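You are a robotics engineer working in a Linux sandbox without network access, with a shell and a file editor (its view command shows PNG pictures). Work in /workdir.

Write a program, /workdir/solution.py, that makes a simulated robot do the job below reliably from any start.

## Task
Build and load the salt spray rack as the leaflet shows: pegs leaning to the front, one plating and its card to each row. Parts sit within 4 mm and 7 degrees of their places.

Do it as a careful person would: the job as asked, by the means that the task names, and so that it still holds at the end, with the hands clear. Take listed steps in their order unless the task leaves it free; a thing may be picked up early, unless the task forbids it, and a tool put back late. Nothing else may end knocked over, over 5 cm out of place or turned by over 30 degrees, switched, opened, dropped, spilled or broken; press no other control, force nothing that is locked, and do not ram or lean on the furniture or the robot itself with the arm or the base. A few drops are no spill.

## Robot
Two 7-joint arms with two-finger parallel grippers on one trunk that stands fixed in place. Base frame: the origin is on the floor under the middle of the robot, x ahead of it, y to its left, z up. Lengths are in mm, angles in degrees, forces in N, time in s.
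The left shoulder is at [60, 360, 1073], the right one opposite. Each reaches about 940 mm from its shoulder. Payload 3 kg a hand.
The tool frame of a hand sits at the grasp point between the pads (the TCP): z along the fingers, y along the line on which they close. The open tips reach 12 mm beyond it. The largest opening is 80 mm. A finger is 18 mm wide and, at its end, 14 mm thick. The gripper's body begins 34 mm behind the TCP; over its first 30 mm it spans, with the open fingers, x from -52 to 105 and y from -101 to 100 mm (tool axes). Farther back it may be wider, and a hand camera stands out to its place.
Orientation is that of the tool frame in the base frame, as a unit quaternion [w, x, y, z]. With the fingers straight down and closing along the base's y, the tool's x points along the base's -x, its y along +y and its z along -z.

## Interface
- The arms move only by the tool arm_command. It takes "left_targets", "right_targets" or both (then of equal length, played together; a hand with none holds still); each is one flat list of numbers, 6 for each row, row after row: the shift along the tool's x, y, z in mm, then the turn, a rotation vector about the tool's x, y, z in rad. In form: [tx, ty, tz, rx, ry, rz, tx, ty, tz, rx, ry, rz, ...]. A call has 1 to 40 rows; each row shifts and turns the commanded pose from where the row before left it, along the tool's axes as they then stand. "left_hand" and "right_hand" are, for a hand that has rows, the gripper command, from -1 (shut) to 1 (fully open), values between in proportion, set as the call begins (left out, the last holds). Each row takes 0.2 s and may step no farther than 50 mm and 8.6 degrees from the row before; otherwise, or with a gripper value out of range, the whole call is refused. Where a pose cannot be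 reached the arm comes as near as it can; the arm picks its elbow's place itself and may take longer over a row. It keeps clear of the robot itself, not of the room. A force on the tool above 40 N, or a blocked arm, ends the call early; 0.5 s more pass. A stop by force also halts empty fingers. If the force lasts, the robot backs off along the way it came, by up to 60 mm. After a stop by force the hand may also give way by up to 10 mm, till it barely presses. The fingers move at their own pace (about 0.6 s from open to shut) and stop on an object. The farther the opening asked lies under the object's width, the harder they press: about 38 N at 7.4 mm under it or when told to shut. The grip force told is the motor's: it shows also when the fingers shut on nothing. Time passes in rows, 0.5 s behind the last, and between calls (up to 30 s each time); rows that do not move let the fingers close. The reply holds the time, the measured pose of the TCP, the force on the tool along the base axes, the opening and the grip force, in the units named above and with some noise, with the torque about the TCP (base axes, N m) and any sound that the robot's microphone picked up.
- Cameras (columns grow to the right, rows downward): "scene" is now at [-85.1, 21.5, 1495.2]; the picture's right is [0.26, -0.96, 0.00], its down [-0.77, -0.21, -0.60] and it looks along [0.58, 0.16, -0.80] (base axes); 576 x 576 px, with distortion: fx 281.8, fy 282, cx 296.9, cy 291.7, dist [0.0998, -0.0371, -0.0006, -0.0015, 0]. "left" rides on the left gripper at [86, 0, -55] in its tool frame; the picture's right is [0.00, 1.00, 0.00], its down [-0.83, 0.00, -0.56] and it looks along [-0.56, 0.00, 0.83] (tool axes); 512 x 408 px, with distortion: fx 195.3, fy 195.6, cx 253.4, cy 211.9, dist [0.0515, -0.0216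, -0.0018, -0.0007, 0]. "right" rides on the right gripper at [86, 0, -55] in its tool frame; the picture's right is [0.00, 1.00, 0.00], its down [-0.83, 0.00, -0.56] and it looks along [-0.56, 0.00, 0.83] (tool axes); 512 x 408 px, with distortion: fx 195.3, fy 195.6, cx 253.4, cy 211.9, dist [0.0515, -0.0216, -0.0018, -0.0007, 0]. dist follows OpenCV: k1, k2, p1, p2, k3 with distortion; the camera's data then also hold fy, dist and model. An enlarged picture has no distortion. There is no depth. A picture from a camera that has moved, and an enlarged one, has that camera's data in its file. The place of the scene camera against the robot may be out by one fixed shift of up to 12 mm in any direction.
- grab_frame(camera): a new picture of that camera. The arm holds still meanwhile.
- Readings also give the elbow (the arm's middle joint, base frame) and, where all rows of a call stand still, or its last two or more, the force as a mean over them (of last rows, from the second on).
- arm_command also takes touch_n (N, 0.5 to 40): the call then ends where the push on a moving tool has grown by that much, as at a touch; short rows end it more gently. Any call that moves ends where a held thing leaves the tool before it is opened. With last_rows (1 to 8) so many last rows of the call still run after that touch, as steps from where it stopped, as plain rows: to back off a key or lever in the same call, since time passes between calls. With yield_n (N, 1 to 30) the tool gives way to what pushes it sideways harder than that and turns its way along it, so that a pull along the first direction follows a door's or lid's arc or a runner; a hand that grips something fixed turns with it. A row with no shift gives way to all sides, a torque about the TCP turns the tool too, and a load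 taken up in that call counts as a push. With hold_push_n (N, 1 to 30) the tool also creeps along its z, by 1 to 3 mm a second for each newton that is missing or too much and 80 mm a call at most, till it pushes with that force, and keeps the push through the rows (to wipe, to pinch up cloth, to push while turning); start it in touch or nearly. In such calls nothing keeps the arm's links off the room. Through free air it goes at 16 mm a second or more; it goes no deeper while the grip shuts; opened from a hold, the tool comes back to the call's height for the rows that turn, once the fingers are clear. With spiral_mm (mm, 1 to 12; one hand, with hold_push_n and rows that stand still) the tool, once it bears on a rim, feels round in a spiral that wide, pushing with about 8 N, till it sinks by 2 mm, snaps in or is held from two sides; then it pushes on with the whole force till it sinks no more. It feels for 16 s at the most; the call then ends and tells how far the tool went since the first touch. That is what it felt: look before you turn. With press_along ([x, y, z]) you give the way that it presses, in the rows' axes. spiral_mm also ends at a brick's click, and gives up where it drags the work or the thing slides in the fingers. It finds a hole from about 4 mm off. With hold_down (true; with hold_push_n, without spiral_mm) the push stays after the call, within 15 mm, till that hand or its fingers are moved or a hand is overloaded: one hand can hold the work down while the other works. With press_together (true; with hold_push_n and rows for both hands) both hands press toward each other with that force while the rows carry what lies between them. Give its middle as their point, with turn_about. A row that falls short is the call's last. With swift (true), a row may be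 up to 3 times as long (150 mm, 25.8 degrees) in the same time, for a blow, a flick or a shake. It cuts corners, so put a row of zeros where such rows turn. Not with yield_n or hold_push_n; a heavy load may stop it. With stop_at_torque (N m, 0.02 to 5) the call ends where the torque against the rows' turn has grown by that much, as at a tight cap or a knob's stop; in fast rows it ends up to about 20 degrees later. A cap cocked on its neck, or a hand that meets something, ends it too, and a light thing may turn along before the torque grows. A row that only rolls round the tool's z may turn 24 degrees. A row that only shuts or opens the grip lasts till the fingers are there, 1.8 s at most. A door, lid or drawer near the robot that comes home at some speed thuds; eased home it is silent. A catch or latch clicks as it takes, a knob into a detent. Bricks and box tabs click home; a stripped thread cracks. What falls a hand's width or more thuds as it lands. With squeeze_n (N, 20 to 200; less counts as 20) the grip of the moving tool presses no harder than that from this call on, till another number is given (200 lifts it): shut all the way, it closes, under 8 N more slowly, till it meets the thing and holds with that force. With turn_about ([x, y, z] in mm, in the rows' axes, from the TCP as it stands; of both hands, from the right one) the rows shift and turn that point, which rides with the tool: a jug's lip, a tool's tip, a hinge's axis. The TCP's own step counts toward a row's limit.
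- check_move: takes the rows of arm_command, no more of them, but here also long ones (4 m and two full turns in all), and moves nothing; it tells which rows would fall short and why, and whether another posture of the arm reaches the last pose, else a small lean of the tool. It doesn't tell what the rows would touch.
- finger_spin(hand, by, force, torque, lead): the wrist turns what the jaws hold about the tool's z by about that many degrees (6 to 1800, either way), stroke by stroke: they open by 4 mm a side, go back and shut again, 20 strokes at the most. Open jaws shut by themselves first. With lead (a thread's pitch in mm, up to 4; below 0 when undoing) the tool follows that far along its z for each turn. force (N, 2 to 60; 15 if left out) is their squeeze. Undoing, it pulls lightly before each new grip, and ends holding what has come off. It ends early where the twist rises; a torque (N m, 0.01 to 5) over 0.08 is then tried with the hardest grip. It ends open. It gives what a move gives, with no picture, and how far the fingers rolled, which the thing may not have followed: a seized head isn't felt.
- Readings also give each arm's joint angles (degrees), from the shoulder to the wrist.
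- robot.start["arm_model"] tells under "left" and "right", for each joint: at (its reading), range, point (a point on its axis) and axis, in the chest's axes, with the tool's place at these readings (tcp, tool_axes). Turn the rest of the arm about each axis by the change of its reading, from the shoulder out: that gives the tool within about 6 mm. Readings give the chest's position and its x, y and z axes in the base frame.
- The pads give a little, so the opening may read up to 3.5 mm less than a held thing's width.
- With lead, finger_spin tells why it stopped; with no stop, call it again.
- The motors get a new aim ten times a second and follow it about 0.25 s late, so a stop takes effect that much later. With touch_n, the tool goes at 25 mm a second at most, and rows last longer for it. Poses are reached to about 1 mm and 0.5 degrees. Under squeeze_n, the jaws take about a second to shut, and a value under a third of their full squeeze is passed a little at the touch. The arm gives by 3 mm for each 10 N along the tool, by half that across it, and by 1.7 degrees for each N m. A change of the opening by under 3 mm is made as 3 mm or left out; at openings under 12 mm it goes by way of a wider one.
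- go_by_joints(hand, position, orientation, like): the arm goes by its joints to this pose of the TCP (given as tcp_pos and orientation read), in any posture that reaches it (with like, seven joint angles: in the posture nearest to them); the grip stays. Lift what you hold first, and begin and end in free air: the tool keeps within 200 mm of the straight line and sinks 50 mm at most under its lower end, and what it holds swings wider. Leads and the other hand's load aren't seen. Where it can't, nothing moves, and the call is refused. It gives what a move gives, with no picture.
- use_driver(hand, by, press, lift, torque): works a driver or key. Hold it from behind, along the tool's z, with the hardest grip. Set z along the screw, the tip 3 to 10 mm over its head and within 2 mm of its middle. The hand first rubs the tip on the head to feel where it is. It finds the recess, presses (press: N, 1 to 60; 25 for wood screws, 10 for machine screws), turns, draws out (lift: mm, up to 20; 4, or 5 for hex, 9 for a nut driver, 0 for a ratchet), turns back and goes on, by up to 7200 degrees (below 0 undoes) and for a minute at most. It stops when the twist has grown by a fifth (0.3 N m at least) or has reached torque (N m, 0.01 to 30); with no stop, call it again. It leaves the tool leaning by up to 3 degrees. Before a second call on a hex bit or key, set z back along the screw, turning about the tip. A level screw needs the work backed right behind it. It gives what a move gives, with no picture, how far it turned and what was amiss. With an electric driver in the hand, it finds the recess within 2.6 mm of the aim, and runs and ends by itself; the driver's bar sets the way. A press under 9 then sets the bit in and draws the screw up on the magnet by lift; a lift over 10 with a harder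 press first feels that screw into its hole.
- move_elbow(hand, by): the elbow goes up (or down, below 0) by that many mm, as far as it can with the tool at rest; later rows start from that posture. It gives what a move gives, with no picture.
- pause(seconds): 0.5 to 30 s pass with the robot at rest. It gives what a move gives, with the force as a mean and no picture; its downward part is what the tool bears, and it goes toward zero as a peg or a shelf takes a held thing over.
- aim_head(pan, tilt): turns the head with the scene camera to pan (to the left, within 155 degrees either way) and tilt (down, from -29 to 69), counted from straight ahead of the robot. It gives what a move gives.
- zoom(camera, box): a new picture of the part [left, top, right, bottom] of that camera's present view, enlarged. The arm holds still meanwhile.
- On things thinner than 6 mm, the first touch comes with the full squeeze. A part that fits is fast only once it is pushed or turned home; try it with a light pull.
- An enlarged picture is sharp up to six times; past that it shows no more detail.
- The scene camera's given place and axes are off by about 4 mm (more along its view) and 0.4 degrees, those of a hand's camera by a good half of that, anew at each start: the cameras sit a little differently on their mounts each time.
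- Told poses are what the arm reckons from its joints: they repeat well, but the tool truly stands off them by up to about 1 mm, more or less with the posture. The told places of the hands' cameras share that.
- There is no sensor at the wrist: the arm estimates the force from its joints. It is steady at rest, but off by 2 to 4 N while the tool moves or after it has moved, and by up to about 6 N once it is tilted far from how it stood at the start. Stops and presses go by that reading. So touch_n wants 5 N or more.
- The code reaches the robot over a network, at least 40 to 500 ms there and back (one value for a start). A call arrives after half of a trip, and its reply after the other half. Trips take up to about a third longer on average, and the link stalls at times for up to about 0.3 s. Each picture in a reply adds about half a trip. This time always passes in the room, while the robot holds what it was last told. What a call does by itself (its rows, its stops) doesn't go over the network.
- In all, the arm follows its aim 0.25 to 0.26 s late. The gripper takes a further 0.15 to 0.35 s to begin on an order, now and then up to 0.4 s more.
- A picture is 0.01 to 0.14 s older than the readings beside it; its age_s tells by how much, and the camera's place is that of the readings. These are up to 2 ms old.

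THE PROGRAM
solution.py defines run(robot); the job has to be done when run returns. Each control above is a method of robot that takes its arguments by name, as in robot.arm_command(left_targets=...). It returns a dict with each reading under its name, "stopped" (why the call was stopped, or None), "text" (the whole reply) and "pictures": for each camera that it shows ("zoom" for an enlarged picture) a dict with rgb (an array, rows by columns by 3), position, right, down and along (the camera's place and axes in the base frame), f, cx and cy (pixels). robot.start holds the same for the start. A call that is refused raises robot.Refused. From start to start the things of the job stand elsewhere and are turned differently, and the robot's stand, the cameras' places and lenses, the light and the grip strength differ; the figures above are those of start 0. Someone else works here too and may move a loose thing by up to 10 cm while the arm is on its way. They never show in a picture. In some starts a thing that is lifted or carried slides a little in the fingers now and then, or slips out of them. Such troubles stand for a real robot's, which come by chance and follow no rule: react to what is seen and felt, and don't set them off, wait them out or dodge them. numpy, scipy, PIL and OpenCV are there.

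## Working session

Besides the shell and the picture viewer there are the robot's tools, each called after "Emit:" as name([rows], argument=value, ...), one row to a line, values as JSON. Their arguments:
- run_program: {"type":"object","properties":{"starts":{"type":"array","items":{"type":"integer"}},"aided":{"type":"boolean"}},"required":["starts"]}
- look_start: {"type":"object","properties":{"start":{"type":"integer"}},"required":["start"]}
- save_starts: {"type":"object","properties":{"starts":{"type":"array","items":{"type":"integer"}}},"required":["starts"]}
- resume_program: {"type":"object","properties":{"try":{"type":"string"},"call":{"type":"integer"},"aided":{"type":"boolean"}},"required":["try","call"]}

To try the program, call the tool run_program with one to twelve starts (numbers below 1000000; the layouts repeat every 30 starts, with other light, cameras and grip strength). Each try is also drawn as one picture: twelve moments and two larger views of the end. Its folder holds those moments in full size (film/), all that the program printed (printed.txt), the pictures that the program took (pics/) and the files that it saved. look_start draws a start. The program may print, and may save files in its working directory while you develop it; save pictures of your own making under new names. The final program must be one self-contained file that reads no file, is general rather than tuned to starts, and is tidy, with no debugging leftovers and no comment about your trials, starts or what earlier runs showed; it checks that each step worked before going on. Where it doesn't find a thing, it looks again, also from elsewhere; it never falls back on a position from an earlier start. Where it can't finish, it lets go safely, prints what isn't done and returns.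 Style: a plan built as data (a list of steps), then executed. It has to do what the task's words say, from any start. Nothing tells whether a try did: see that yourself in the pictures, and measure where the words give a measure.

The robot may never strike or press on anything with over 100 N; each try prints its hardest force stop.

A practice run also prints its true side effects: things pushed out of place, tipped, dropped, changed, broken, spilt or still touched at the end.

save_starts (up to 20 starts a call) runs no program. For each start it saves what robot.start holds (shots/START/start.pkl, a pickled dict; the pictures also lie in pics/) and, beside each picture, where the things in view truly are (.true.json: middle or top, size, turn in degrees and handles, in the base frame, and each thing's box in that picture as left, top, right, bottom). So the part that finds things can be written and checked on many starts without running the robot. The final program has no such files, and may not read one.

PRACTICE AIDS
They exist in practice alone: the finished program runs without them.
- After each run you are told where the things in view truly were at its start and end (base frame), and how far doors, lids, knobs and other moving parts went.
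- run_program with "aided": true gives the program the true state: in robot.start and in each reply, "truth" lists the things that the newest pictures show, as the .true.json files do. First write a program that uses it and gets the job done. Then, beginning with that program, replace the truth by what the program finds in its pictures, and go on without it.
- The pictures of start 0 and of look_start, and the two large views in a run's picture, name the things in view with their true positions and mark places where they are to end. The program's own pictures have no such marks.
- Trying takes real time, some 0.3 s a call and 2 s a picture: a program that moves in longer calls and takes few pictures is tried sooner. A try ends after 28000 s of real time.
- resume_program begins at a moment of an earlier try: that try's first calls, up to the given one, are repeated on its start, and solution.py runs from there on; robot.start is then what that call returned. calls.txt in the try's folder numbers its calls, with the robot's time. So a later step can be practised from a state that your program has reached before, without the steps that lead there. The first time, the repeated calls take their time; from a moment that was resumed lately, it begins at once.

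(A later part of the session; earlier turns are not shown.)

```bash
cd /workdir && ls && wc -l src/*.py && cat src/10_geometry.py src/20_parts.py src/25_plan.py
```

```text
__pycache__
body.py
build.sh
cam0.py
col.py
dev_hooks.py
devlib.py
drop_hooks.py
ed.py
exp1.py
exp2.py
exp3.py
fg2.py
fg3.py
fg4.py
fg5.py
fitgeo.py
hl.py
lg.sh
mkres.py
mont.py
o1.txt
o2.txt
off.py
off2.py
off3.py
off4.py
off5.py
off_base.py
pics
runs
shots
solution.py
src
src_v1
src_v2
src_v3
start0
summ.py
t1.py
t2.py
t3.py
t4.py
t5.py
t6.py
t7.py
t8.py
vt.py
w2.py
w3.py
w4.py
w5.py
w6.py
w7.py
wall.py
worlds.pkl
  187 src/10_geometry.py
   81 src/20_parts.py
  107 src/25_plan.py
  295 src/30_vision.py
  177 src/40_arm.py
  281 src/50_bench.py
  491 src/60_job.py
 1619 total
"""Builds and loads the salt spray rack: two ends, three peg bars, twelve test nuts, three lot cards."""
import contextlib
import functools
import itertools
from dataclasses import dataclass

import cv2
import numpy as np
from scipy import ndimage
from scipy.interpolate import RegularGridInterpolator
from scipy.spatial import ConvexHull
from scipy.spatial.transform import Rotation


# ---------------------------------------------------------------- poses (4 x 4, mm and degrees)

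def pose(x=0.0, y=0.0, z=0.0, yaw=0.0, pitch=0.0, roll=0.0):
    T = np.eye(4)
    T[:3, :3] = Rotation.from_euler("ZYX", [yaw, pitch, roll], degrees=True).as_matrix()
    T[:3, 3] = x, y, z
    return T


def twist(v):
    """The pose for a shift in mm and a rotation vector in rad."""
    T = np.eye(4)
    T[:3, :3] = Rotation.from_rotvec(v[3:]).as_matrix()
    T[:3, 3] = v[:3]
    return T


def untwist(T):
    return np.r_[T[:3, 3], Rotation.from_matrix(T[:3, :3]).as_rotvec()]


def inv(T):
    return np.linalg.inv(T)


def apply(T, points):
    return np.asarray(points, float) @ T[:3, :3].T + T[:3, 3]


def heading(T):
    return np.degrees(np.arctan2(T[1, 0], T[0, 0]))


def angle_between(a, b):
    return np.degrees(np.arctan2(np.linalg.norm(np.cross(a, b)), np.dot(a, b)))


def tilt(tool):
    """How far the tool points away from straight down."""
    return angle_between(tool[:3, 2], (0, 0, -1))


def gap(A, B):
    """Distance and angle between two poses."""
    v = untwist(inv(A) @ B)
    return np.linalg.norm(v[:3]), np.degrees(np.linalg.norm(v[3:]))


def unit(v):
    return v / np.maximum(np.linalg.norm(v, axis=-1, keepdims=True), 1e-12)


# ---------------------------------------------------------------- solids

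def box(x, y, z):
    return np.array(list(itertools.product(x, y, z)), float)


def ring(radius, z, sides=20):
    a = np.arange(sides) * 2 * np.pi / sides
    return np.c_[radius * np.cos(a), radius * np.sin(a), np.full(sides, z)]


def rounded(length, width, radius, z):
    x, y = length / 2 - radius, width / 2 - radius
    return np.vstack([ring(radius, z, 12) + corner for corner in box((-x, x), (-y, y), (0,))])


def pocket(x, y, length, width, floor, top, lead):
    """A rectangular recess with a chamfered mouth, as two cuts."""
    def section(grow, z):
        return box((x - length / 2 - grow, x + length / 2 + grow), (y - width / 2 - grow, y + width / 2 + grow), z)
    return [section(0, (floor, top)), np.r_[section(0, (top - lead,)), section(lead, (top + 0.01,))]]


class Solid:
    """Convex pieces joined together, less convex cuts; holds sample points along all their edges."""

    def __init__(self, pieces, cuts=(), step=3.0):
        self.pieces = pieces
        self.corners = np.vstack(pieces)
        self.low, self.high = self.corners.min(0), self.corners.max(0)
        self.centre, self.size = (self.low + self.high) / 2, np.linalg.norm(self.high - self.low)
        self.is_cut = np.array([False] * len(pieces) + [True] * len(cuts))
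        self.planes, samples = [], []
        for corners in [*pieces, *cuts]:
            hull = ConvexHull(corners)
            self.planes.append(np.unique(hull.equations.round(6), axis=0))
            for i, neighbours in enumerate(hull.neighbors):
                for k, j in enumerate(neighbours):
                    if i < j and hull.equations[i, :3] @ hull.equations[j, :3] < 0.9999:
                        a, b = corners[np.delete(hull.simplices[i], k)]
                        length = np.linalg.norm(b - a)
                        count = max(1, round(length / step))
                        share = min(1.0, length / count / step)
                        samples += [np.r_[a + (b - a) * (n + 0.5) / count, (b - a) / length, share] for n in range(count)]
        samples = np.array(samples)
        self.points, self.tangents, self.shares = samples[:, :3], samples[:, 3:6], samples[:, 6]

    def cast(self, origin, rays):
        """Distance (inf for a miss) and surface normal where rays from one point first meet the solid."""
        rows = np.arange(len(rays))
        enter, leave, normals = [], [], []
        for planes, cut in zip(self.planes, self.is_cut):
            slope = rays @ planes[:, :3].T
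            slope[np.abs(slope) < 1e-9] = 1e-9
            t = -(planes[:, :3] @ origin + planes[:, 3]) / slope
            near, far = np.where(slope < 0, t, -np.inf), np.where(slope > 0, t, np.inf)
            enter.append(near.max(1))
            leave.append(far.min(1))
            normals.append(-planes[far.argmin(1), :3] if cut else planes[near.argmax(1), :3])
        enter, leave = np.array(enter), np.array(leave)
        hits = np.where((enter < leave) & (leave > 0), np.where(self.is_cut[:, None], leave, enter), np.inf)
        within = (hits[:, None] + 0.02 > enter) & (hits[:, None] + 0.02 < leave)
        hits[~within[:, ~self.is_cut].any(1) | within[:, self.is_cut].any(1)] = np.inf
        first = hits.argmin(0)
        return hits[first, rows], np.array(normals)[first, rows]

    def edges_seen_from(self, eye):
        """Indices of the samples that lie on a visible crease or outline."""
        offset = self.points - eye
        distance = np.linalg.norm(offset, axis=1)
        across = np.cross(unit(offset), self.tangents)
        sides = [self.cast(eye, unit(offset + s * 0.08 * unit(across))) for s in (1, -1)]
        (t1, n1), (t2, n2) = [(np.minimum(t, 1e6), n) for t, n in sides]
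        here = np.minimum(np.abs(t1 - distance), np.abs(t2 - distance)) < 1.2
        crease = ((n1 * n2).sum(1) < 0.85) | (np.abs(t1 - t2) > 2.5)
        return np.flatnonzero(here & crease & (np.linalg.norm(across, axis=1) > 0.15))

    def distance(self, points, limit):
        """A lower bound on the distance to the nearest of the points (below 0 inside), at most limit."""
        near = points[((points > self.low - limit) & (points < self.high + limit)).all(1)]
        depth = np.array([(near @ planes[:, :3].T + planes[:, 3]).max(1) for planes in self.planes])
        return np.vstack([depth[~self.is_cut].min(0), -depth[self.is_cut]]).max(0).min(initial=limit)


@dataclass(eq=False)
class Body:
    solid: Solid
    pose: np.ndarray
    colour: str = ""

    @property
    def centre(self):
        return apply(self.pose, self.solid.centre)

    @property
    def corners(self):
        return apply(self.pose, self.solid.corners)

    def moved(self, move):
        return Body(self.solid, move @ self.pose, self.colour)

    def surrounds(self, point, margin):
        local = apply(inv(self.pose), point)
        return (local > self.solid.low - margin).all() and (local < self.solid.high + margin).all()

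    def hides(self, eye, points):
        """Which of the points this body hides from the eye."""
        local = inv(self.pose)
        eye, points = apply(local, eye), apply(local, points)
        if (np.minimum(eye, points.min(0)) > self.solid.high).any() or (np.maximum(eye, points.max(0)) < self.solid.low).any():
            return np.zeros(len(points), bool)
        return self.solid.cast(eye, unit(points - eye))[0] < np.linalg.norm(points - eye, axis=1) - 0.5

    def clearance(self, other, limit):
        """The gap between two bodies, at most limit."""
        relative = inv(self.pose) @ other.pose
        corners = apply(relative, other.solid.corners)
        if (corners.min(0) > self.solid.high + limit).any() or (corners.max(0) < self.solid.low - limit).any():
            return limit
        return min(self.solid.distance(apply(relative, other.solid.points), limit),
                   other.solid.distance(apply(inv(relative), self.solid.points), limit))


# ---------------------------------------------------------------- the things, each with its origin under its middle

BENCH = 750.0
SLOT_X, SLOT_FLOOR = 105.0, 10.0
STEPS = {"front": (-50.0, 40.0), "middle": (0.0, 60.0), "back": (50.0, 80.0)}
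NOTCH_DEPTH = 12.0
PEGS = [pose(x, 0, 16, roll=15) for x in (-76, -38, 0, 38)]
CARD_SLOT = pose(77, 0, 21)


def end_solid():
    pieces = []
    for y, top in STEPS.values():
        pieces.append(box((-9, 9), (y - 25, y + 25), (0, top - NOTCH_DEPTH)))
        for s in (-1, 1):
            pieces.append(np.r_[box((-9, 9), (y + s * 25, y + s * 7.4), (0, top - 1.5)),
                                box((-9, 9), (y + s * 25, y + s * 8.9), (top,))])
    return Solid(pieces, step=2.5)


def bar_solid():
    tenons = box((-118, 118), (-7, 7), (0.5, 12))
    beam = np.r_[box((-94.5, 94.5), (-12,), (0, 12.8)), box((-94.5, 94.5), (12,), (0, 19.2))]
    holder = box((60.7, 93.3), (-8, 8), (5, 34))
    peg = np.r_[ring(3.5, -2), ring(3.5, 17), ring(2, 20)]
    return Solid([tenons, beam, holder, *(apply(T, peg) for T in PEGS)],
                 pocket(CARD_SLOT[0, 3], 0, 24.6, 4.6, CARD_SLOT[2, 3], 34, 1.0), step=2.5)


def nut_solid():
    body = np.r_[ring(9.8, 1, 6), ring(9.8, 29, 6), ring(8.45, 0, 24), ring(8.45, 30, 24)]
    bore = [np.r_[ring(4.5, -1), ring(4.5, 31)], np.r_[ring(4.5, 29.2), ring(5.25, 30.01)], np.r_[ring(4.5, 0.8), ring(5.25, -0.01)]]
    return Solid([body], bore, step=1.5)


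@functools.cache
def hand_solid(opening, with_camera=True):
    """The gripper in its tool frame, with the wrist behind it."""
    pieces = [np.r_[box((-18, 18), (-95, 95), (-34,)), box((-22, 22), (-100, 100), (-43,)), box((-31, 31), (-102, 102), (-100,))],
              box((-52, -28), (-18, 18), (-80, -40)), np.r_[ring(50, -100, 12), ring(58, -330, 12)]]
    for s in (-1, 1):
        def finger(inner, outer, half_width, z):
            return box((-half_width, half_width), (s * (opening / 2 + inner), s * (opening / 2 + outer)), z)
        pieces += [finger(0, 14, 9, (-6.5, 12)), np.r_[finger(8, 14.5, 9, (-6.5,)), finger(16, 26, 10.5, (-22,))],
                   finger(10, 26, 10.5, (-34, -22))]
    if with_camera:
        pieces += [apply(pose(92.5, 0, -64.5, pitch=-34), box((-12, 12), (-14, 14), (-11, 11))),
                   np.r_[box((30,), (-6, 6), (-98, -86)), box((85,), (-6, 6), (-74, -62))]]
    return Solid(pieces, step=6.0)


BASE = Solid([box((-130, 130), (-90, 90), (0, 22))],
             [cut for s in (-1, 1) for cut in pocket(s * SLOT_X, 0, 18.8, 150.8, SLOT_FLOOR, 22, 1.5)], step=4.0)
END, BAR, NUT = end_solid(), bar_solid(), nut_solid()
CARD = Solid([box((-12, 12), (-2, 2), (0, 40))], step=1.5)
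STAND = Solid([box((-75, 75), (-17.7, 17.7), (0, 15.7))], [box((x - 13, x + 13), (-3, 3), (5, 16)) for x in (-50, 0, 50)])
TRAY = Solid([np.r_[rounded(236, 180, 20, 0), rounded(236, 180, 20, 13)]],
             [np.r_[rounded(204, 148, 6, 3), rounded(284, 228, 46, 58)]], step=6.0)
LEAFLET = Solid([np.r_[box((-212, 212), (0, 125), (0,)), box((-212, 212), (83,), (289,))]], step=6.0)
WALL = Solid([box((10, 300), (-1500, 1500), (0, 2000))], step=500)
TOP = Solid([box((100, 1500), (-1500, 1500), (-60, 0))], step=500)
SHOULDER = Solid([np.r_[ring(120, -350, 10), ring(120, 130, 10)]], step=60)


class PadEdges:
    """The sharp edges of the finger pads as the hand's own camera sees them, at one opening."""
    opening = 24.0

    def __init__(self):
        lines = np.array([[(8.5, 1, 9.6), (8.5, 9, 9.6)], [(8.5, 9.46, 9.6), (8.5, 9.46, -5.9)],
                          [(8.5, 8.1, -5.9), (-8.55, 8.1, -5.8)], [(-8.55, 8, -5.8), (-8.55, 0.5, -5.8)],
                          [(-8.55, -0.13, -5.8), (-3.5, -0.13, -5.8)]]) + [0, self.opening / 2, 0]
        lines = np.r_[lines, lines * [1, -1, 1]]
        self.points = np.vstack([np.linspace(a, b, 20)[2:-2] for a, b in lines])
        self.tangents = np.repeat(unit(lines[:, 1] - lines[:, 0]), 16, axis=0)
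        self.shares = np.ones(len(self.points))

    def edges_seen_from(self, eye):
        return np.arange(len(self.points))


# ---------------------------------------------------------------- how parts are handled, and the plan

DOWN = pose(pitch=180)
X, Y, Z = np.eye(3)


@dataclass(eq=False)
class Grasp:
    """The tool's pose in the part's frame, the part's width there, how far under it the fingers close, and a cost."""
    pose: np.ndarray
    width: float
    pinch: float
    cost: float


def both_ways(angles):
    return sorted({*angles, *(-angle for angle in angles)})


def grasps(point, yaws, pitches, width, pinch=9.0, cost=0.0):
    """Grasps from above on a part that stands, pitched either way round a point."""
    return [Grasp(pose(*point, yaw) @ DOWN @ pose(pitch=pitch), width, pinch, cost) for yaw in yaws for pitch in both_ways(pitches)]


def side_grasps(point, ups, closing, pitches, width, height, pinch=9.0, cost=0.0):
    """Grasps on a part that lies with one of these axes up and the point at that height; the tips just clear the ground."""
    found = []
    for up, sign, pitch in itertools.product(ups, (1, -1), both_ways(pitches)):
        frame, slant = pose(*point), np.radians(abs(pitch))
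        frame[:3, :3] = np.c_[sign * np.cross(closing, up), sign * np.array(closing), up]
        back = 12 + (9 * np.sin(slant) + 1 - height) / np.cos(slant)
        found.append(Grasp(frame @ DOWN @ pose(pitch=pitch) @ pose(z=-back), width, pinch, cost))
    return found


@dataclass(eq=False)
class Kind:
    """A sort of part."""
    solid: Solid
    grasps: list            # fit for putting it in
    rough_grasps: list      # fit only for moving it about
    symmetries: list        # turns that leave it the same
    rests: list             # its ways to lie, first as it is laid out
    yaws: tuple             # the headings that differ when it is laid out
    depth: float            # how deep it goes home
    lean: float = 0.0       # how far it may lean as it is stood on the bench
    topples: bool = False   # whether it is better laid down than stood up


@dataclass(eq=False)
class Part(Body):
    """A part as last seen; one that is askew does not rest flat on the bench."""
    kind: Kind = None
    askew: bool = False


def resting(*heights_and_turns):
    return [pose(z=BENCH + height, pitch=pitch, roll=roll) for height, pitch, roll in heights_and_turns]


ENDS = Kind(
    solid=END,
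    grasps=grasps((0, 15, 53), (90, -90), (0, 15), 18) + grasps((0, 33, 70), (90, -90), (0, 15), 18, cost=1)
    + grasps((0, 15, 53), (90, -90), (30,), 18, cost=3) + grasps((0, 33, 70), (90, -90), (30,), 18, cost=3),
    rough_grasps=side_grasps((0, 50, 71), (X, -X), Y, (0, 30, 45), 50, 9)
    + side_grasps((0, 12, 30), (X, -X), Z, (0, 20), 60, 9) + side_grasps((0, -38, 20), (X, -X), Z, (0, 20), 40, 9, cost=2),
    symmetries=[pose()], rests=resting((0, 0, 0), (9, 90, 0), (9, -90, 0)), yaws=(-180, 180), depth=12)
BARS = Kind(
    solid=BAR,
    grasps=grasps((10, 0, 14), (0, 180), (0,), 24)
    + [grasp for x in (19, -19, -45, -70, -84) for grasp in grasps((x, 0, 16), (0, 180), (0, 15), 24, cost=abs(x) / 15)]
    + grasps((77, 0, 33.5), (90, -90), (0,), 32.6, cost=5),
    rough_grasps=side_grasps((77, 0, 29), (Y, -Y), X, (0, 30, 45), 32.6, 10.5),
    symmetries=[pose()], rests=resting((0, 0, 0), (12, 0, 90), (12, 0, -90)), yaws=(-180, 180), depth=12, lean=20)
NUTS = Kind(
    solid=NUT,
    grasps=grasps((0, 0, 27), (0,), (0, 15, 30), 17),
    rough_grasps=side_grasps((0, 0, 22), (Y,), X, (0, 30, 45), 19.6, 8.5) + side_grasps((0, 0, 15), (Y,), Z, (0, 20), 30, 8.5, cost=2),
    symmetries=[flip @ pose(yaw=yaw) for flip in (pose(), pose(z=30, pitch=180)) for yaw in range(0, 360, 60)],
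    rests=resting((3, 0, 0), (10, 0, 90)), yaws=(0, 60), depth=20, lean=12)
CARDS = Kind(
    solid=CARD,
    grasps=grasps((0, 0, 40), (90,), (0, 15, 30, 45), 24, 5.0) + side_grasps((0, 0, 31), (Y,), X, (30,), 24, 2.8, 5.0, cost=3),
    rough_grasps=side_grasps((0, 0, 20), (Y,), X, (0, 15, 30), 24, 2.8, 5.0) + side_grasps((0, 0, 20), (Y,), Z, (0, 15, 30), 40, 2.8, 5.0, cost=2),
    symmetries=[pose(), pose(yaw=180)], rests=resting((5, 0, 0), (2, 0, -90)), yaws=(-180, 0), depth=13, topples=True)


@dataclass(eq=False)
class Step:
    """Puts a part at its seat in the frame of the first of the rack's parts that guide it."""
    name: str
    kind: Kind
    colour: str
    guides: tuple
    seat: np.ndarray


ROWS = (("back", "black", "green"), ("middle", "gold", "red"), ("front", "silver", "blue"))
PLAN = [
    *(Step(f"{side} end", ENDS, "white", ("base",), pose(x, 0, SLOT_FLOOR)) for side, x in (("right", SLOT_X), ("left", -SLOT_X))),
    *(Step(f"{row} bar", BARS, "white", ("base", "left end", "right end"), pose(0, y, SLOT_FLOOR + top - NOTCH_DEPTH))
      for row, (y, top) in STEPS.items()),
    *(Step(f"{plating} nut {n}", NUTS, plating, (f"{row} bar",), peg) for row, plating, _ in ROWS for n, peg in enumerate(PEGS, 1)),
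    *(Step(f"{colour} card", CARDS, colour, (f"{row} bar",), CARD_SLOT) for row, _, colour in ROWS),
]
```

```bash
cd /workdir && cat src/60_job.py
```

```text
# ---------------------------------------------------------------- choosing grasps and places

def cheapest(options, extra, count):
    """The cheapest options, which begin with a cost, once a further cost that is slow to reckon has been added."""
    ranked = []
    for cost, *option in sorted(options, key=lambda o: o[0])[:500]:
        if len(ranked) >= count and cost > ranked[count - 1][0]:
            break
        ranked.append((cost + extra(*option), *option))
        ranked.sort(key=lambda o: o[0])
    return ranked[:count]


def way_out(place, tool):
    """The way in which the hand comes to a part and leaves it: upward, or along the part's axis if that is near it."""
    up = place[:3, 2] * np.sign(place[2, 2]) if abs(place[2, 2]) > 0.9 else np.array([0.0, 0.0, 1.0])
    return unit(up - (up @ tool[:3, 1]) * tool[:3, 1])


@dataclass(eq=False)
class Reach:
    """A grasp on a part at some place."""
    place: np.ndarray
    grasp: Grasp
    part: Part = None
    cramp: float = None

    def __post_init__(self):
        self.tool = self.place @ self.grasp.pose
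        self.slant = (tilt(self.tool) / 25) ** 2

    def raised(self, height):
        return pose(*height * way_out(self.place, self.tool)) @ self.tool


class Planner:
    """Weighs grasps and places by the room that they leave the hand and the reach that they ask of the arm."""
    STEEPEST, AFFORDABLE = 66.0, 45.0

    def __init__(self, bench):
        self.bench = bench
        self.mishaps = []

    def reaches(self, kind, grasp, place, part=None):
        found = [Reach(place @ symmetry, grasp, part) for symmetry in kind.symmetries]
        return [reach for reach in found if tilt(reach.tool) < self.STEEPEST]

    def cramp(self, reach, ignoring=()):
        """A cost for how little room the open hand has at the grasp and on its way there, and for mishaps with it."""
        if reach.cramp is None:
            bench, solid = self.bench, hand_solid(round(reach.grasp.width + 7))
            hands = [Body(solid, reach.tool), Body(solid, reach.raised(35))]
            room = min(12, 4 * bench.top.clearance(hands[0], 3) + 4, 4 * reach.part.clearance(hands[0], 3) + 2 if reach.part else 12)
            for thing in [*bench.shoulders, *bench.things(reach.part, *ignoring)]:
                clearance = min(hand.clearance(thing, 12) for hand in hands)
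                room = min(room, 3 * clearance + 3 if thing.solid in (TRAY, STAND, BASE) else clearance)
            failures = sum(away < 8 and turn < 12 for away, turn in (gap(reach.tool, tool) for tool in self.mishaps))
            reach.cramp = ((12 - room) / 4) ** 2 + 10 * max(0, 1 - room) + 8 * failures
        return reach.cramp

    def effort(self, arm, reach, before):
        """A cost for bringing the tool to a grasp from where it was before."""
        spins = [arm.spin_and_tilt(tool)[0] for tool in (before, reach.tool)]
        return arm.strain(reach.tool) + reach.slant + gap(before, reach.tool)[0] / 200 + abs(spins[1] - spins[0]) / 120

    def first_in_reach(self, ranked, limit):
        for cost, arm, take, *put in ranked:
            if cost < limit:
                self.bench.call_on(arm)
                if arm.can_reach([T for reach in (take, *put) for T in (reach.raised(60), reach.tool, reach.raised(60))]):
                    return arm, take, *put
        return None

    def to_seat(self, parts, goal):
        """The arm and the grasps, at one of the parts and at the goal, of the best way to put it in; None if there is none."""
        kind, options = parts[0].kind, []
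        for grasp in kind.grasps:
            takes = [take for part in parts for take in self.reaches(kind, grasp, part.pose, part)]
            puts = self.reaches(kind, grasp, goal)
            for arm in self.bench.arms:
                first, second = ([(self.effort(arm, r, arm.pose), arm.spin_and_tilt(r.tool)[0], r) for r in reaches] for reaches in (takes, puts))
                options += [(grasp.cost + a + b + abs(s - t) / 90 + np.linalg.norm(take.tool[:3, 3] - put.tool[:3, 3]) / 150, arm, take, put)
                            for (a, s, take), (b, t, put) in itertools.product(first, second)]
        return self.first_in_reach(cheapest(options, lambda arm, take, put: self.cramp(take) + self.cramp(put), 10), self.AFFORDABLE)

    def to_take(self, parts, grasps):
        """The arm and the grasp of the best way to take one of the parts; None if there is none."""
        options = [(grasp.cost + self.detour(part.kind, grasp) + self.effort(arm, take, arm.pose), arm, take)
                   for part, grasp, arm in itertools.product(parts, grasps, self.bench.arms)
                   for take in self.reaches(part.kind, grasp, part.pose, part)]
        return self.first_in_reach(cheapest(options, lambda arm, take: self.cramp(take), 10), 1.5 * self.AFFORDABLE)

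    def in_the_way(self, parts):
        """The loose parts that keep the hand from the best grasp on one of the parts."""
        kind, others = parts[0].kind, [other for other in self.bench.loose if other not in parts]
        options = [(self.promise(kind, take), take) for part in parts for take in self.all_reaches(kind, part.pose, part)]
        for _, take in cheapest(options, lambda take: self.cramp(take, others), 1):
            hand = Body(hand_solid(round(take.grasp.width + 7)), take.tool)
            return [other for other in others if hand.clearance(other, 3) < 3]
        return []

    def all_reaches(self, kind, place, part=None):
        return [reach for grasp in kind.grasps + kind.rough_grasps for reach in self.reaches(kind, grasp, place, part)]

    def promise(self, kind, take):
        """A cost for a grasp that is still to come, with whichever arm suits it."""
        return take.grasp.cost + take.slant + self.detour(kind, take.grasp) + min(arm.strain(take.tool) for arm in self.bench.arms)

    @functools.cache
    def detour(self, kind, grasp):
        """A cost for the setting down that a grasp needs before the part can be put in."""
        return 0 if grasp in kind.grasps else min((cost for cost, *_ in self.stances(kind, grasp)), default=np.inf)

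    def stances(self, kind, grasp):
        """The ways to set a part down over the origin from that grasp, best first: a cost, the grasp, and how the part will rest."""
        found, hand = [], hand_solid(round(grasp.width + 7))

        def lowered(place):
            body = Body(kind.solid, place)
            return pose(*-body.centre[:2], -body.corners[:, 2].min()) @ place
        for rest, lean, symmetry in itertools.product(kind.rests, both_ways((0, kind.lean)), kind.symmetries):
            reach = Reach(lowered(rest @ symmetry @ grasp.pose @ pose(pitch=lean) @ inv(grasp.pose)), grasp)
            if tilt(reach.tool) < self.STEEPEST:
                room = self.bench.top.clearance(Body(hand, pose(500, 0, BENCH) @ reach.tool), 8)
                if room > -0.5:
                    cost = 25 * ((rest is kind.rests[0]) == kind.topples) + abs(lean) / 6 + reach.slant + (8 - room) / 2
                    found.append((cost, reach, lowered(rest @ symmetry)))
        return sorted(found, key=lambda f: f[0])

    def to_bench(self, arm):
        """The grasp at the best free place for what the arm holds: one from which it can be taken up well again."""
        bench, kind = self.bench, arm.part.kind
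        _, stance, rest = [*self.stances(kind, Grasp(inv(arm.hold), arm.grasp.width, 0, 0)), *self.stances(kind, arm.grasp)][0]
        outline = apply(rest, kind.solid.points[::len(kind.solid.points) // 60 + 1])
        spots = box(*(np.arange(low + 30, high - 20, 24) for low, high in bench.area), (0,))[:, :2]
        distance_to_edge, options = bench.level_ground(), []
        rooms = {yaw: distance_to_edge(spots[:, None] + apply(pose(yaw=yaw), outline)[:, :2]).min(1) for yaw in range(0, 360, 30)}
        for n in np.flatnonzero(np.max([*rooms.values()], axis=0) > 8):
            ground, z = bench.ground_under(*spots[n])
            if ground is None or ground.solid in (TRAY, BASE):
                cost = sum(np.linalg.norm(spots[n] - body.centre[:2]) for body in (arm.held, bench.rack["base"])) / 100
                cost += max(0, bench.area[0][0] + 90 - spots[n, 0]) / 10 - 4 * (kind is NUTS and ground is not None and ground.solid is TRAY)
                for yaw in (yaw for yaw in rooms if rooms[yaw][n] > 8):
                    there = pose(*spots[n], z, yaw)
                    put = Reach(there @ stance.place, stance.grasp)
                    options.append((cost + max(0, 35 - rooms[yaw][n]) / 4 + self.effort(arm, put, arm.pose), put, there @ rest))

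        def next_grasp(place):
            takes = [(self.promise(kind, take), take) for take in self.all_reaches(kind, place)]
            return min((cost for cost, _ in cheapest(takes, self.cramp, 1)), default=np.inf)

        def crowding(put, _):
            return self.cramp(put) + 100 * (min(Body(kind.solid, pose(z=3) @ put.place).clearance(thing, 1) for thing in bench.things()) < 1)
        roomy = cheapest(options, crowding, 150)
        ranked = cheapest(roomy, lambda put, place: next_grasp(place), 10)
        choice = self.first_in_reach([(cost, arm, put) for cost, put, _ in ranked], 3 * self.AFFORDABLE)
        if choice is None:
            raise Setback("there is no free place on the bench")
        return choice[1]

    def stand_shift(self, card, group, home):
        """The small slide of the stand, first in the group, that gives one of its cards the most room; None if it has enough."""
        bench, stand, distance_to_edge = self.bench, group[0], self.bench.level_ground(*self.bench.things())

        def tightness(move):
            takes = [(take.grasp.cost + take.slant, take) for grasp in CARDS.grasps for take in self.reaches(CARDS, grasp, move @ card.pose)]
            return cheapest(takes, lambda take: self.cramp(take, group), 1)[0][0]

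        def is_free(body):
            return all(body.clearance(thing, 6) >= 6 for thing in bench.things(*group)) and distance_to_edge(body.corners[:, :2]).min() > 0
        present = tightness(pose())
        if present < 5:
            return None
        moves = [(np.hypot(x, y) / 30 + abs(yaw) / 18, pose(x, y) @ home @ pose(yaw=yaw) @ inv(stand.pose))
                 for x, y, yaw in itertools.product((0, -12, -24, -35), (0, -12, -24, -35), (0, 9, 18)) if np.hypot(x, y) < 38]
        for cost, move in cheapest([(cost, move) for cost, move in moves if is_free(stand.moved(move))], tightness, 1):
            return move if cost < present - 1 else None
        return None


# ---------------------------------------------------------------- the job

class Job:
    APPROACH, LIFT, HOVER = 65.0, 35.0, 8.0
    ATTEMPTS, ROUNDS = 7, 2
    OFF, TURNED = 3.2, 5.5

    def __init__(self, robot):
        self.bench = Bench(robot)
        self.planner = Planner(self.bench)
        self.setbacks = Setback, robot.Refused
        self.arm = self.bench.arms[0]
        self.symmetry = self.stand_home = None
        self.least, self.fumbles = 0.7, 0

    def goal(self, step):
        return self.bench.rack[step.guides[0]].pose @ step.seat

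    def mishap(self, tool, what):
        self.planner.mishaps.append(tool)
        return Setback(what)

    # -- taking

    def sight(self, part, shift, share):
        view = self.arm.look(padded([part], 2 * shift + 4))
        if not self.bench.confirm(part, view, shift, self.least - 0.1 * part.askew, share):
            self.bench.loose.remove(part)
            raise Setback("the part is not where it was seen")

    def seize(self, arm, take):
        """Closes the fingers on a loose part; returns its pose in the tool's frame."""
        self.arm, part, grasp = arm, take.part, take.grasp
        part.pose = take.place
        self.bench.travel(arm, take.raised(self.APPROACH))
        arm.grip(grasp.width + 7)
        self.sight(part, 3.0, 0.25)
        take = Reach(part.pose, grasp)
        if arm.feel([take.raised(self.APPROACH - 15), take.tool]) and gap(arm.pose, take.tool)[0] > 3:
            raise self.mishap(take.tool, "the hand touched something on its way down")
        self.sight(part, 1.0, 0.0)
        if gap(part.pose @ grasp.pose, arm.pose)[0] > 1.8:
            arm.feel([part.pose @ grasp.pose])
        offset = untwist(inv(part.pose @ grasp.pose) @ arm.pose)
        arm.grip(grasp.width - grasp.pinch)
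        if not -3.5 < arm.opening - grasp.width < 1.2:
            arm.grip(grasp.width + 7)
            self.bench.loose.remove(part)
            raise self.mishap(take.tool, "the fingers did not close on the part")
        return inv(grasp.pose @ twist(offset * [1, 0, 1, 0, 1, 0]))

    def take(self, arm, take):
        hold = self.seize(arm, take)
        self.bench.loose.remove(take.part)
        arm.part, arm.grasp, arm.hold, self.fumbles = take.part, take.grasp, hold, 0
        self.lift(way_out(take.place, arm.pose))

    def lift(self, up):
        """Lifts the held part; near an edge of the bench, it is drawn inward as soon as it is free."""
        arm, (front, back) = self.arm, self.bench.area[0]
        x, straight = arm.held.centre[0], pose(*self.LIFT * up) @ arm.pose
        top = pose(np.clip(front + 70 - x, 0, 20) - np.clip(x - back + 120, 0, 35)) @ straight
        for free in (pose(*height * up) @ arm.pose for height in (4, 10, 16, 22)):
            if gap(top, straight)[0] > 5 and all(self.bench.room(arm.bodies(T), 3) > 2 for T in arm.between(free, top, step=3)):
                return arm.go([free, top])
        arm.go([straight])

    def check_hold(self):
        """Looks whether the part has slid in the fingers, and takes the simplest slide that explains the picture."""
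        arm = self.arm
        view = arm.look(padded([arm.held], 8))
        slides = (0.15, 0.15, 0.15, 0.2, 0.2, 0.2), (0.2, 0.15, 5, 0.2, 1, 0.2), (4, 0.15, 5, 0.2, 6, 0.2), (4, 1, 5, 4, 8, 8)
        fits = [fit([arm.held], [view], arm.pose, spread) for spread in slides]
        best = max(fits, key=lambda f: f.support - 0.08 * fits.index(f))
        if best.support < self.least - 0.2:
            raise Setback("the part does not lie in the fingers as it did")
        arm.hold = inv(arm.pose) @ best.move @ arm.held.pose

    def release(self, way):
        arm = self.arm
        arm.part = None
        arm.grip(arm.grasp.width + 6)
        arm.go([pose(*50 * way) @ arm.pose])

    # -- making room

    def set_down(self):
        """Lowers the held part onto a free place until it touches, lets go and looks how it lies."""
        arm = self.arm
        with contextlib.suppress(Setback):
            self.check_hold()
        put = self.planner.to_bench(arm)
        self.bench.travel(arm, pose(z=self.LIFT) @ put.tool)
        arm.feel([pose(z=-12) @ put.tool], step=3, force=7)
        body = arm.held
        self.release(way_out(pose(), arm.pose))
        self.bench.review(body.centre, 50 + body.solid.size / 2, Bench.LIKELY)

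    def move_aside(self, parts):
        """Takes one of the parts to a free place and stands it up there if it can; failing that, a neighbour that hems it in."""
        choice = self.planner.to_take(parts, parts[0].kind.grasps + parts[0].kind.rough_grasps)
        for other in () if choice else self.planner.in_the_way(parts):
            choice = choice or self.planner.to_take([other], other.kind.grasps + other.kind.rough_grasps)
        if choice is None:
            raise Setback("no grasp has room and reach")
        self.take(*choice)
        self.set_down()

    def free_card(self, card):
        """Slides the stand a little, by one of its cards, if that card has too little room for the hand."""
        bench, stand = self.bench, self.bench.fixtures.get("stand")
        cards = [part for part in bench.loose if stand and part.kind is CARDS and stand.surrounds(part.pose[:3, 3], 0) and part.pose[2, 2] > 0.98]
        if card not in cards:
            return
        group = [stand, *cards]
        self.stand_home = stand.pose if self.stand_home is None else self.stand_home
        move = self.planner.stand_shift(card, group, self.stand_home)
        choice = None if move is None else self.planner.to_take(cards, CARDS.grasps)
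        if choice:
            self.seize(*choice)
            arm, start = self.arm, self.arm.pose
            arm.feel([move @ start], step=3)
            for body in group:
                body.pose = level(arm.pose @ inv(start), start[:3, 3]) @ body.pose
            arm.grip(choice[1].grasp.width + 7)
            arm.go([pose(z=self.APPROACH) @ arm.pose])
            view = arm.look(padded(group, 15))
            result = fit(group, [view], pose(*start[:3, 3]), (3, 3, 1, 0.2, 0.2, 5), bench.things(*group))
            for body in group:
                body.pose = level(result.move, stand.centre) @ body.pose

    # -- putting in

    def aim(self, step, shift):
        """The seat as the hand's camera shows it."""
        bench, arm = self.bench, self.arm
        self.check_hold()
        guides = [bench.rack[name] for name in step.guides]
        goal = self.goal(step) @ self.symmetry
        view = arm.look(padded([Body(step.kind.solid, goal)], 45))
        result = fit(guides, [view], pose(*goal[:3, 3]), (shift, shift, 1.0, 0.2, 0.2, shift / 3), [*bench.things(*guides), arm.held])
        if result.support < self.least - 0.1:
            raise Setback("the rack is not where it was seen")
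        bench.shift_rack(level(result.move, goal[:3, 3]))
        return result.move @ goal

    def insert(self, step):
        bench, arm, hover = self.bench, self.arm, step.kind.depth + self.HOVER
        outward = inv(self.symmetry)[:3, 2]

        def over(seat, height):
            return seat @ pose(*height * outward) @ inv(arm.hold)
        bench.travel(arm, over(self.goal(step) @ self.symmetry, hover + 30))
        seat = self.aim(step, 2.0)
        if arm.feel([over(seat, hover + 20), over(seat, hover)]):
            raise self.mishap(over(seat, 0), "the part touched something over its seat")
        for force in (12, 20):
            seat = self.aim(step, 0.8)
            arm.feel([over(seat, hover - 4), over(seat, -1.0)], step=2.5, force=force)
            if (inv(seat) @ arm.held.pose)[:3, 3] @ outward < 2.0:
                break
            arm.feel([over(seat, hover)], force=25)
        else:
            raise self.mishap(over(seat, 0), "the part does not go home")
        bench.rack[step.name] = Part(step.kind.solid, self.goal(step) @ self.symmetry, step.colour, step.kind)
        self.release(seat[:3, :3] @ outward)

    def measure(self, arm, step, part):
        """The part as a fresh look shows it against its guides; None if it is not near its seat."""
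        bench = self.bench
        guides = [bench.rack[name] for name in step.guides]
        view = arm.look(padded([part], 40))
        rack = fit(guides, [view], pose(*part.centre), (1, 1, 1, 0.2, 0.2, 0.3), [part, *bench.things(*guides)])
        seen = part.moved(rack.move)
        own = fit([seen], [view], pose(*seen.centre), (1.2, 1.2, 1.2, *[80 / part.solid.size] * 3), bench.things())
        seen = seen.moved(own.move)
        if own.support < 0.45 or view.colour_share(seen, part.colour, bench.things()) < 0.2:
            return None
        return Part(part.solid, inv(rack.move) @ seen.pose, part.colour, part.kind, askew=True)

    def verify(self, step, arm):
        """Makes sure that a step's part is home, by a second look from elsewhere if the first leaves doubt."""
        bench = self.bench
        expected = bench.rack.pop(step.name)
        places = [Body(expected.solid, self.goal(step) @ symmetry) for symmetry in step.kind.symmetries]
        for again in (False, True):
            if again:
                bench.rack[step.name] = expected
                arm = bench.overlook(expected.centre, 30)
                del bench.rack[step.name]
            part = self.measure(arm, step, expected)
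            if part:
                off, turned = np.linalg.norm(places[0].centre - part.centre), min(gap(place.pose, part.pose)[1] for place in places)
                if off < self.OFF and turned < self.TURNED:
                    bench.rack[step.name] = expected
                    print(f"{step.name}: {off:.1f} mm and {turned:.1f} degrees from its place")
                    return
        if part:
            bench.loose.append(part)
            raise Setback(f"the part sits {off:.1f} mm and {turned:.1f} degrees from its place")
        raise Setback("the part is not at its place")

    # -- the steps

    def fetch(self, step):
        """Takes up a part for the step, with a grasp that can put it in."""
        seated = Body(step.kind.solid, self.goal(step))
        for _ in range(5):
            parts = [part for part in self.bench.loose if part.kind is step.kind and part.colour == step.colour]
            if not parts:
                raise Setback("no such part is in sight")
            blocking = [part for part in self.bench.loose if part.centre[2] > BENCH + 25 and part.clearance(seated, 14) < 14][:1]
            choice = None
            if set(blocking) <= set(parts):
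                self.free_card(parts[0])
                choice = self.planner.to_seat(blocking or parts, seated.pose)
            if choice:
                arm, take, put = choice
                self.symmetry = inv(seated.pose) @ put.place
                return self.take(arm, take)
            self.move_aside(blocking or parts)
        raise Setback("the part cannot be brought into a pose to be put in")

    def recover(self, step):
        """Draws the hand out of whatever went wrong and looks at what has changed there."""
        arm, bench = self.arm, self.bench
        spot = arm.pose[:3, 3]
        if bench.room(arm.bodies(arm.pose), 20) < 20:
            arm.feel([pose(z=40) @ arm.pose], step=15, force=25)
        if arm.part:
            self.fumbles += 1
            return self.set_down() if self.symmetry is None or self.fumbles > 2 else bench.find_rack()
        seated = Part(step.kind.solid, self.goal(step), step.colour, step.kind)
        if bench.missing(step.kind, step.colour) > 0 and np.linalg.norm(spot - seated.centre) < 120:
            bench.rack[step.name] = seated
            with contextlib.suppress(Setback):
                return self.verify(step, bench.overlook(seated.centre, 30))
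        bench.review(spot)
        if bench.missing(step.kind, step.colour) > 0:
            bench.take_stock(min(Bench.SURE, self.least))

    def see_through(self, step):
        searches = 0
        for attempt in range(self.ATTEMPTS):
            self.least = 0.7 - 0.03 * attempt
            try:
                if attempt:
                    self.recover(step)
                    searches += self.bench.missing(step.kind, step.colour) > 0
                if step.name not in self.bench.rack:
                    if not self.arm.part:
                        self.symmetry = None
                        self.fetch(step)
                    self.insert(step)
                    self.verify(step, self.arm)
                return
            except self.setbacks as setback:
                print(f"{step.name}: {setback}")
            if searches >= 2:
                break
        self.empty_hand()

    def empty_hand(self):
        for _ in range(3):
            with contextlib.suppress(*self.setbacks):
                if self.arm.part:
                    self.set_down()

    def prepare(self):
        """Finds the base and the parts, with the head turned another way each time that this fails."""
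        for pan in (None, 0, 30, -25):
            try:
                if pan is not None:
                    self.bench.turn_head(pan)
                self.bench.survey()
                return self.bench.take_stock()
            except self.setbacks as setback:
                print(f"looking over the bench: {setback}")
        self.bench.rack.clear()

    def inspect(self):
        """Looks once more at the load, and strikes from the rack what is no longer home."""
        steps = [step for step in PLAN if step.kind in (NUTS, CARDS) and step.name in self.bench.rack]
        for guides, row in itertools.groupby(sorted(steps, key=lambda step: step.guides), key=lambda step: step.guides):
            with contextlib.suppress(*self.setbacks):
                self.arm = self.bench.overlook(self.bench.rack[guides[0]].centre, 70)
                for step in row:
                    self.verify(step, self.arm)

    def run(self):
        rack = self.bench.rack
        self.prepare()
        for _ in range(self.ROUNDS):
            for step in PLAN:
                if step.name not in rack and all(name in rack for name in step.guides) and not self.arm.part:
                    self.see_through(step)
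            self.inspect()
            if all(step.name in rack for step in PLAN):
                break
        self.empty_hand()
        for arm in self.bench.arms:
            with contextlib.suppress(*self.setbacks):
                self.bench.park(arm)
        undone = [step.name for step in PLAN if step.name not in rack]
        print("Not done: " + ", ".join(undone) if undone else "The rack is built and loaded.")


def run(robot):
    Job(robot).run()
```

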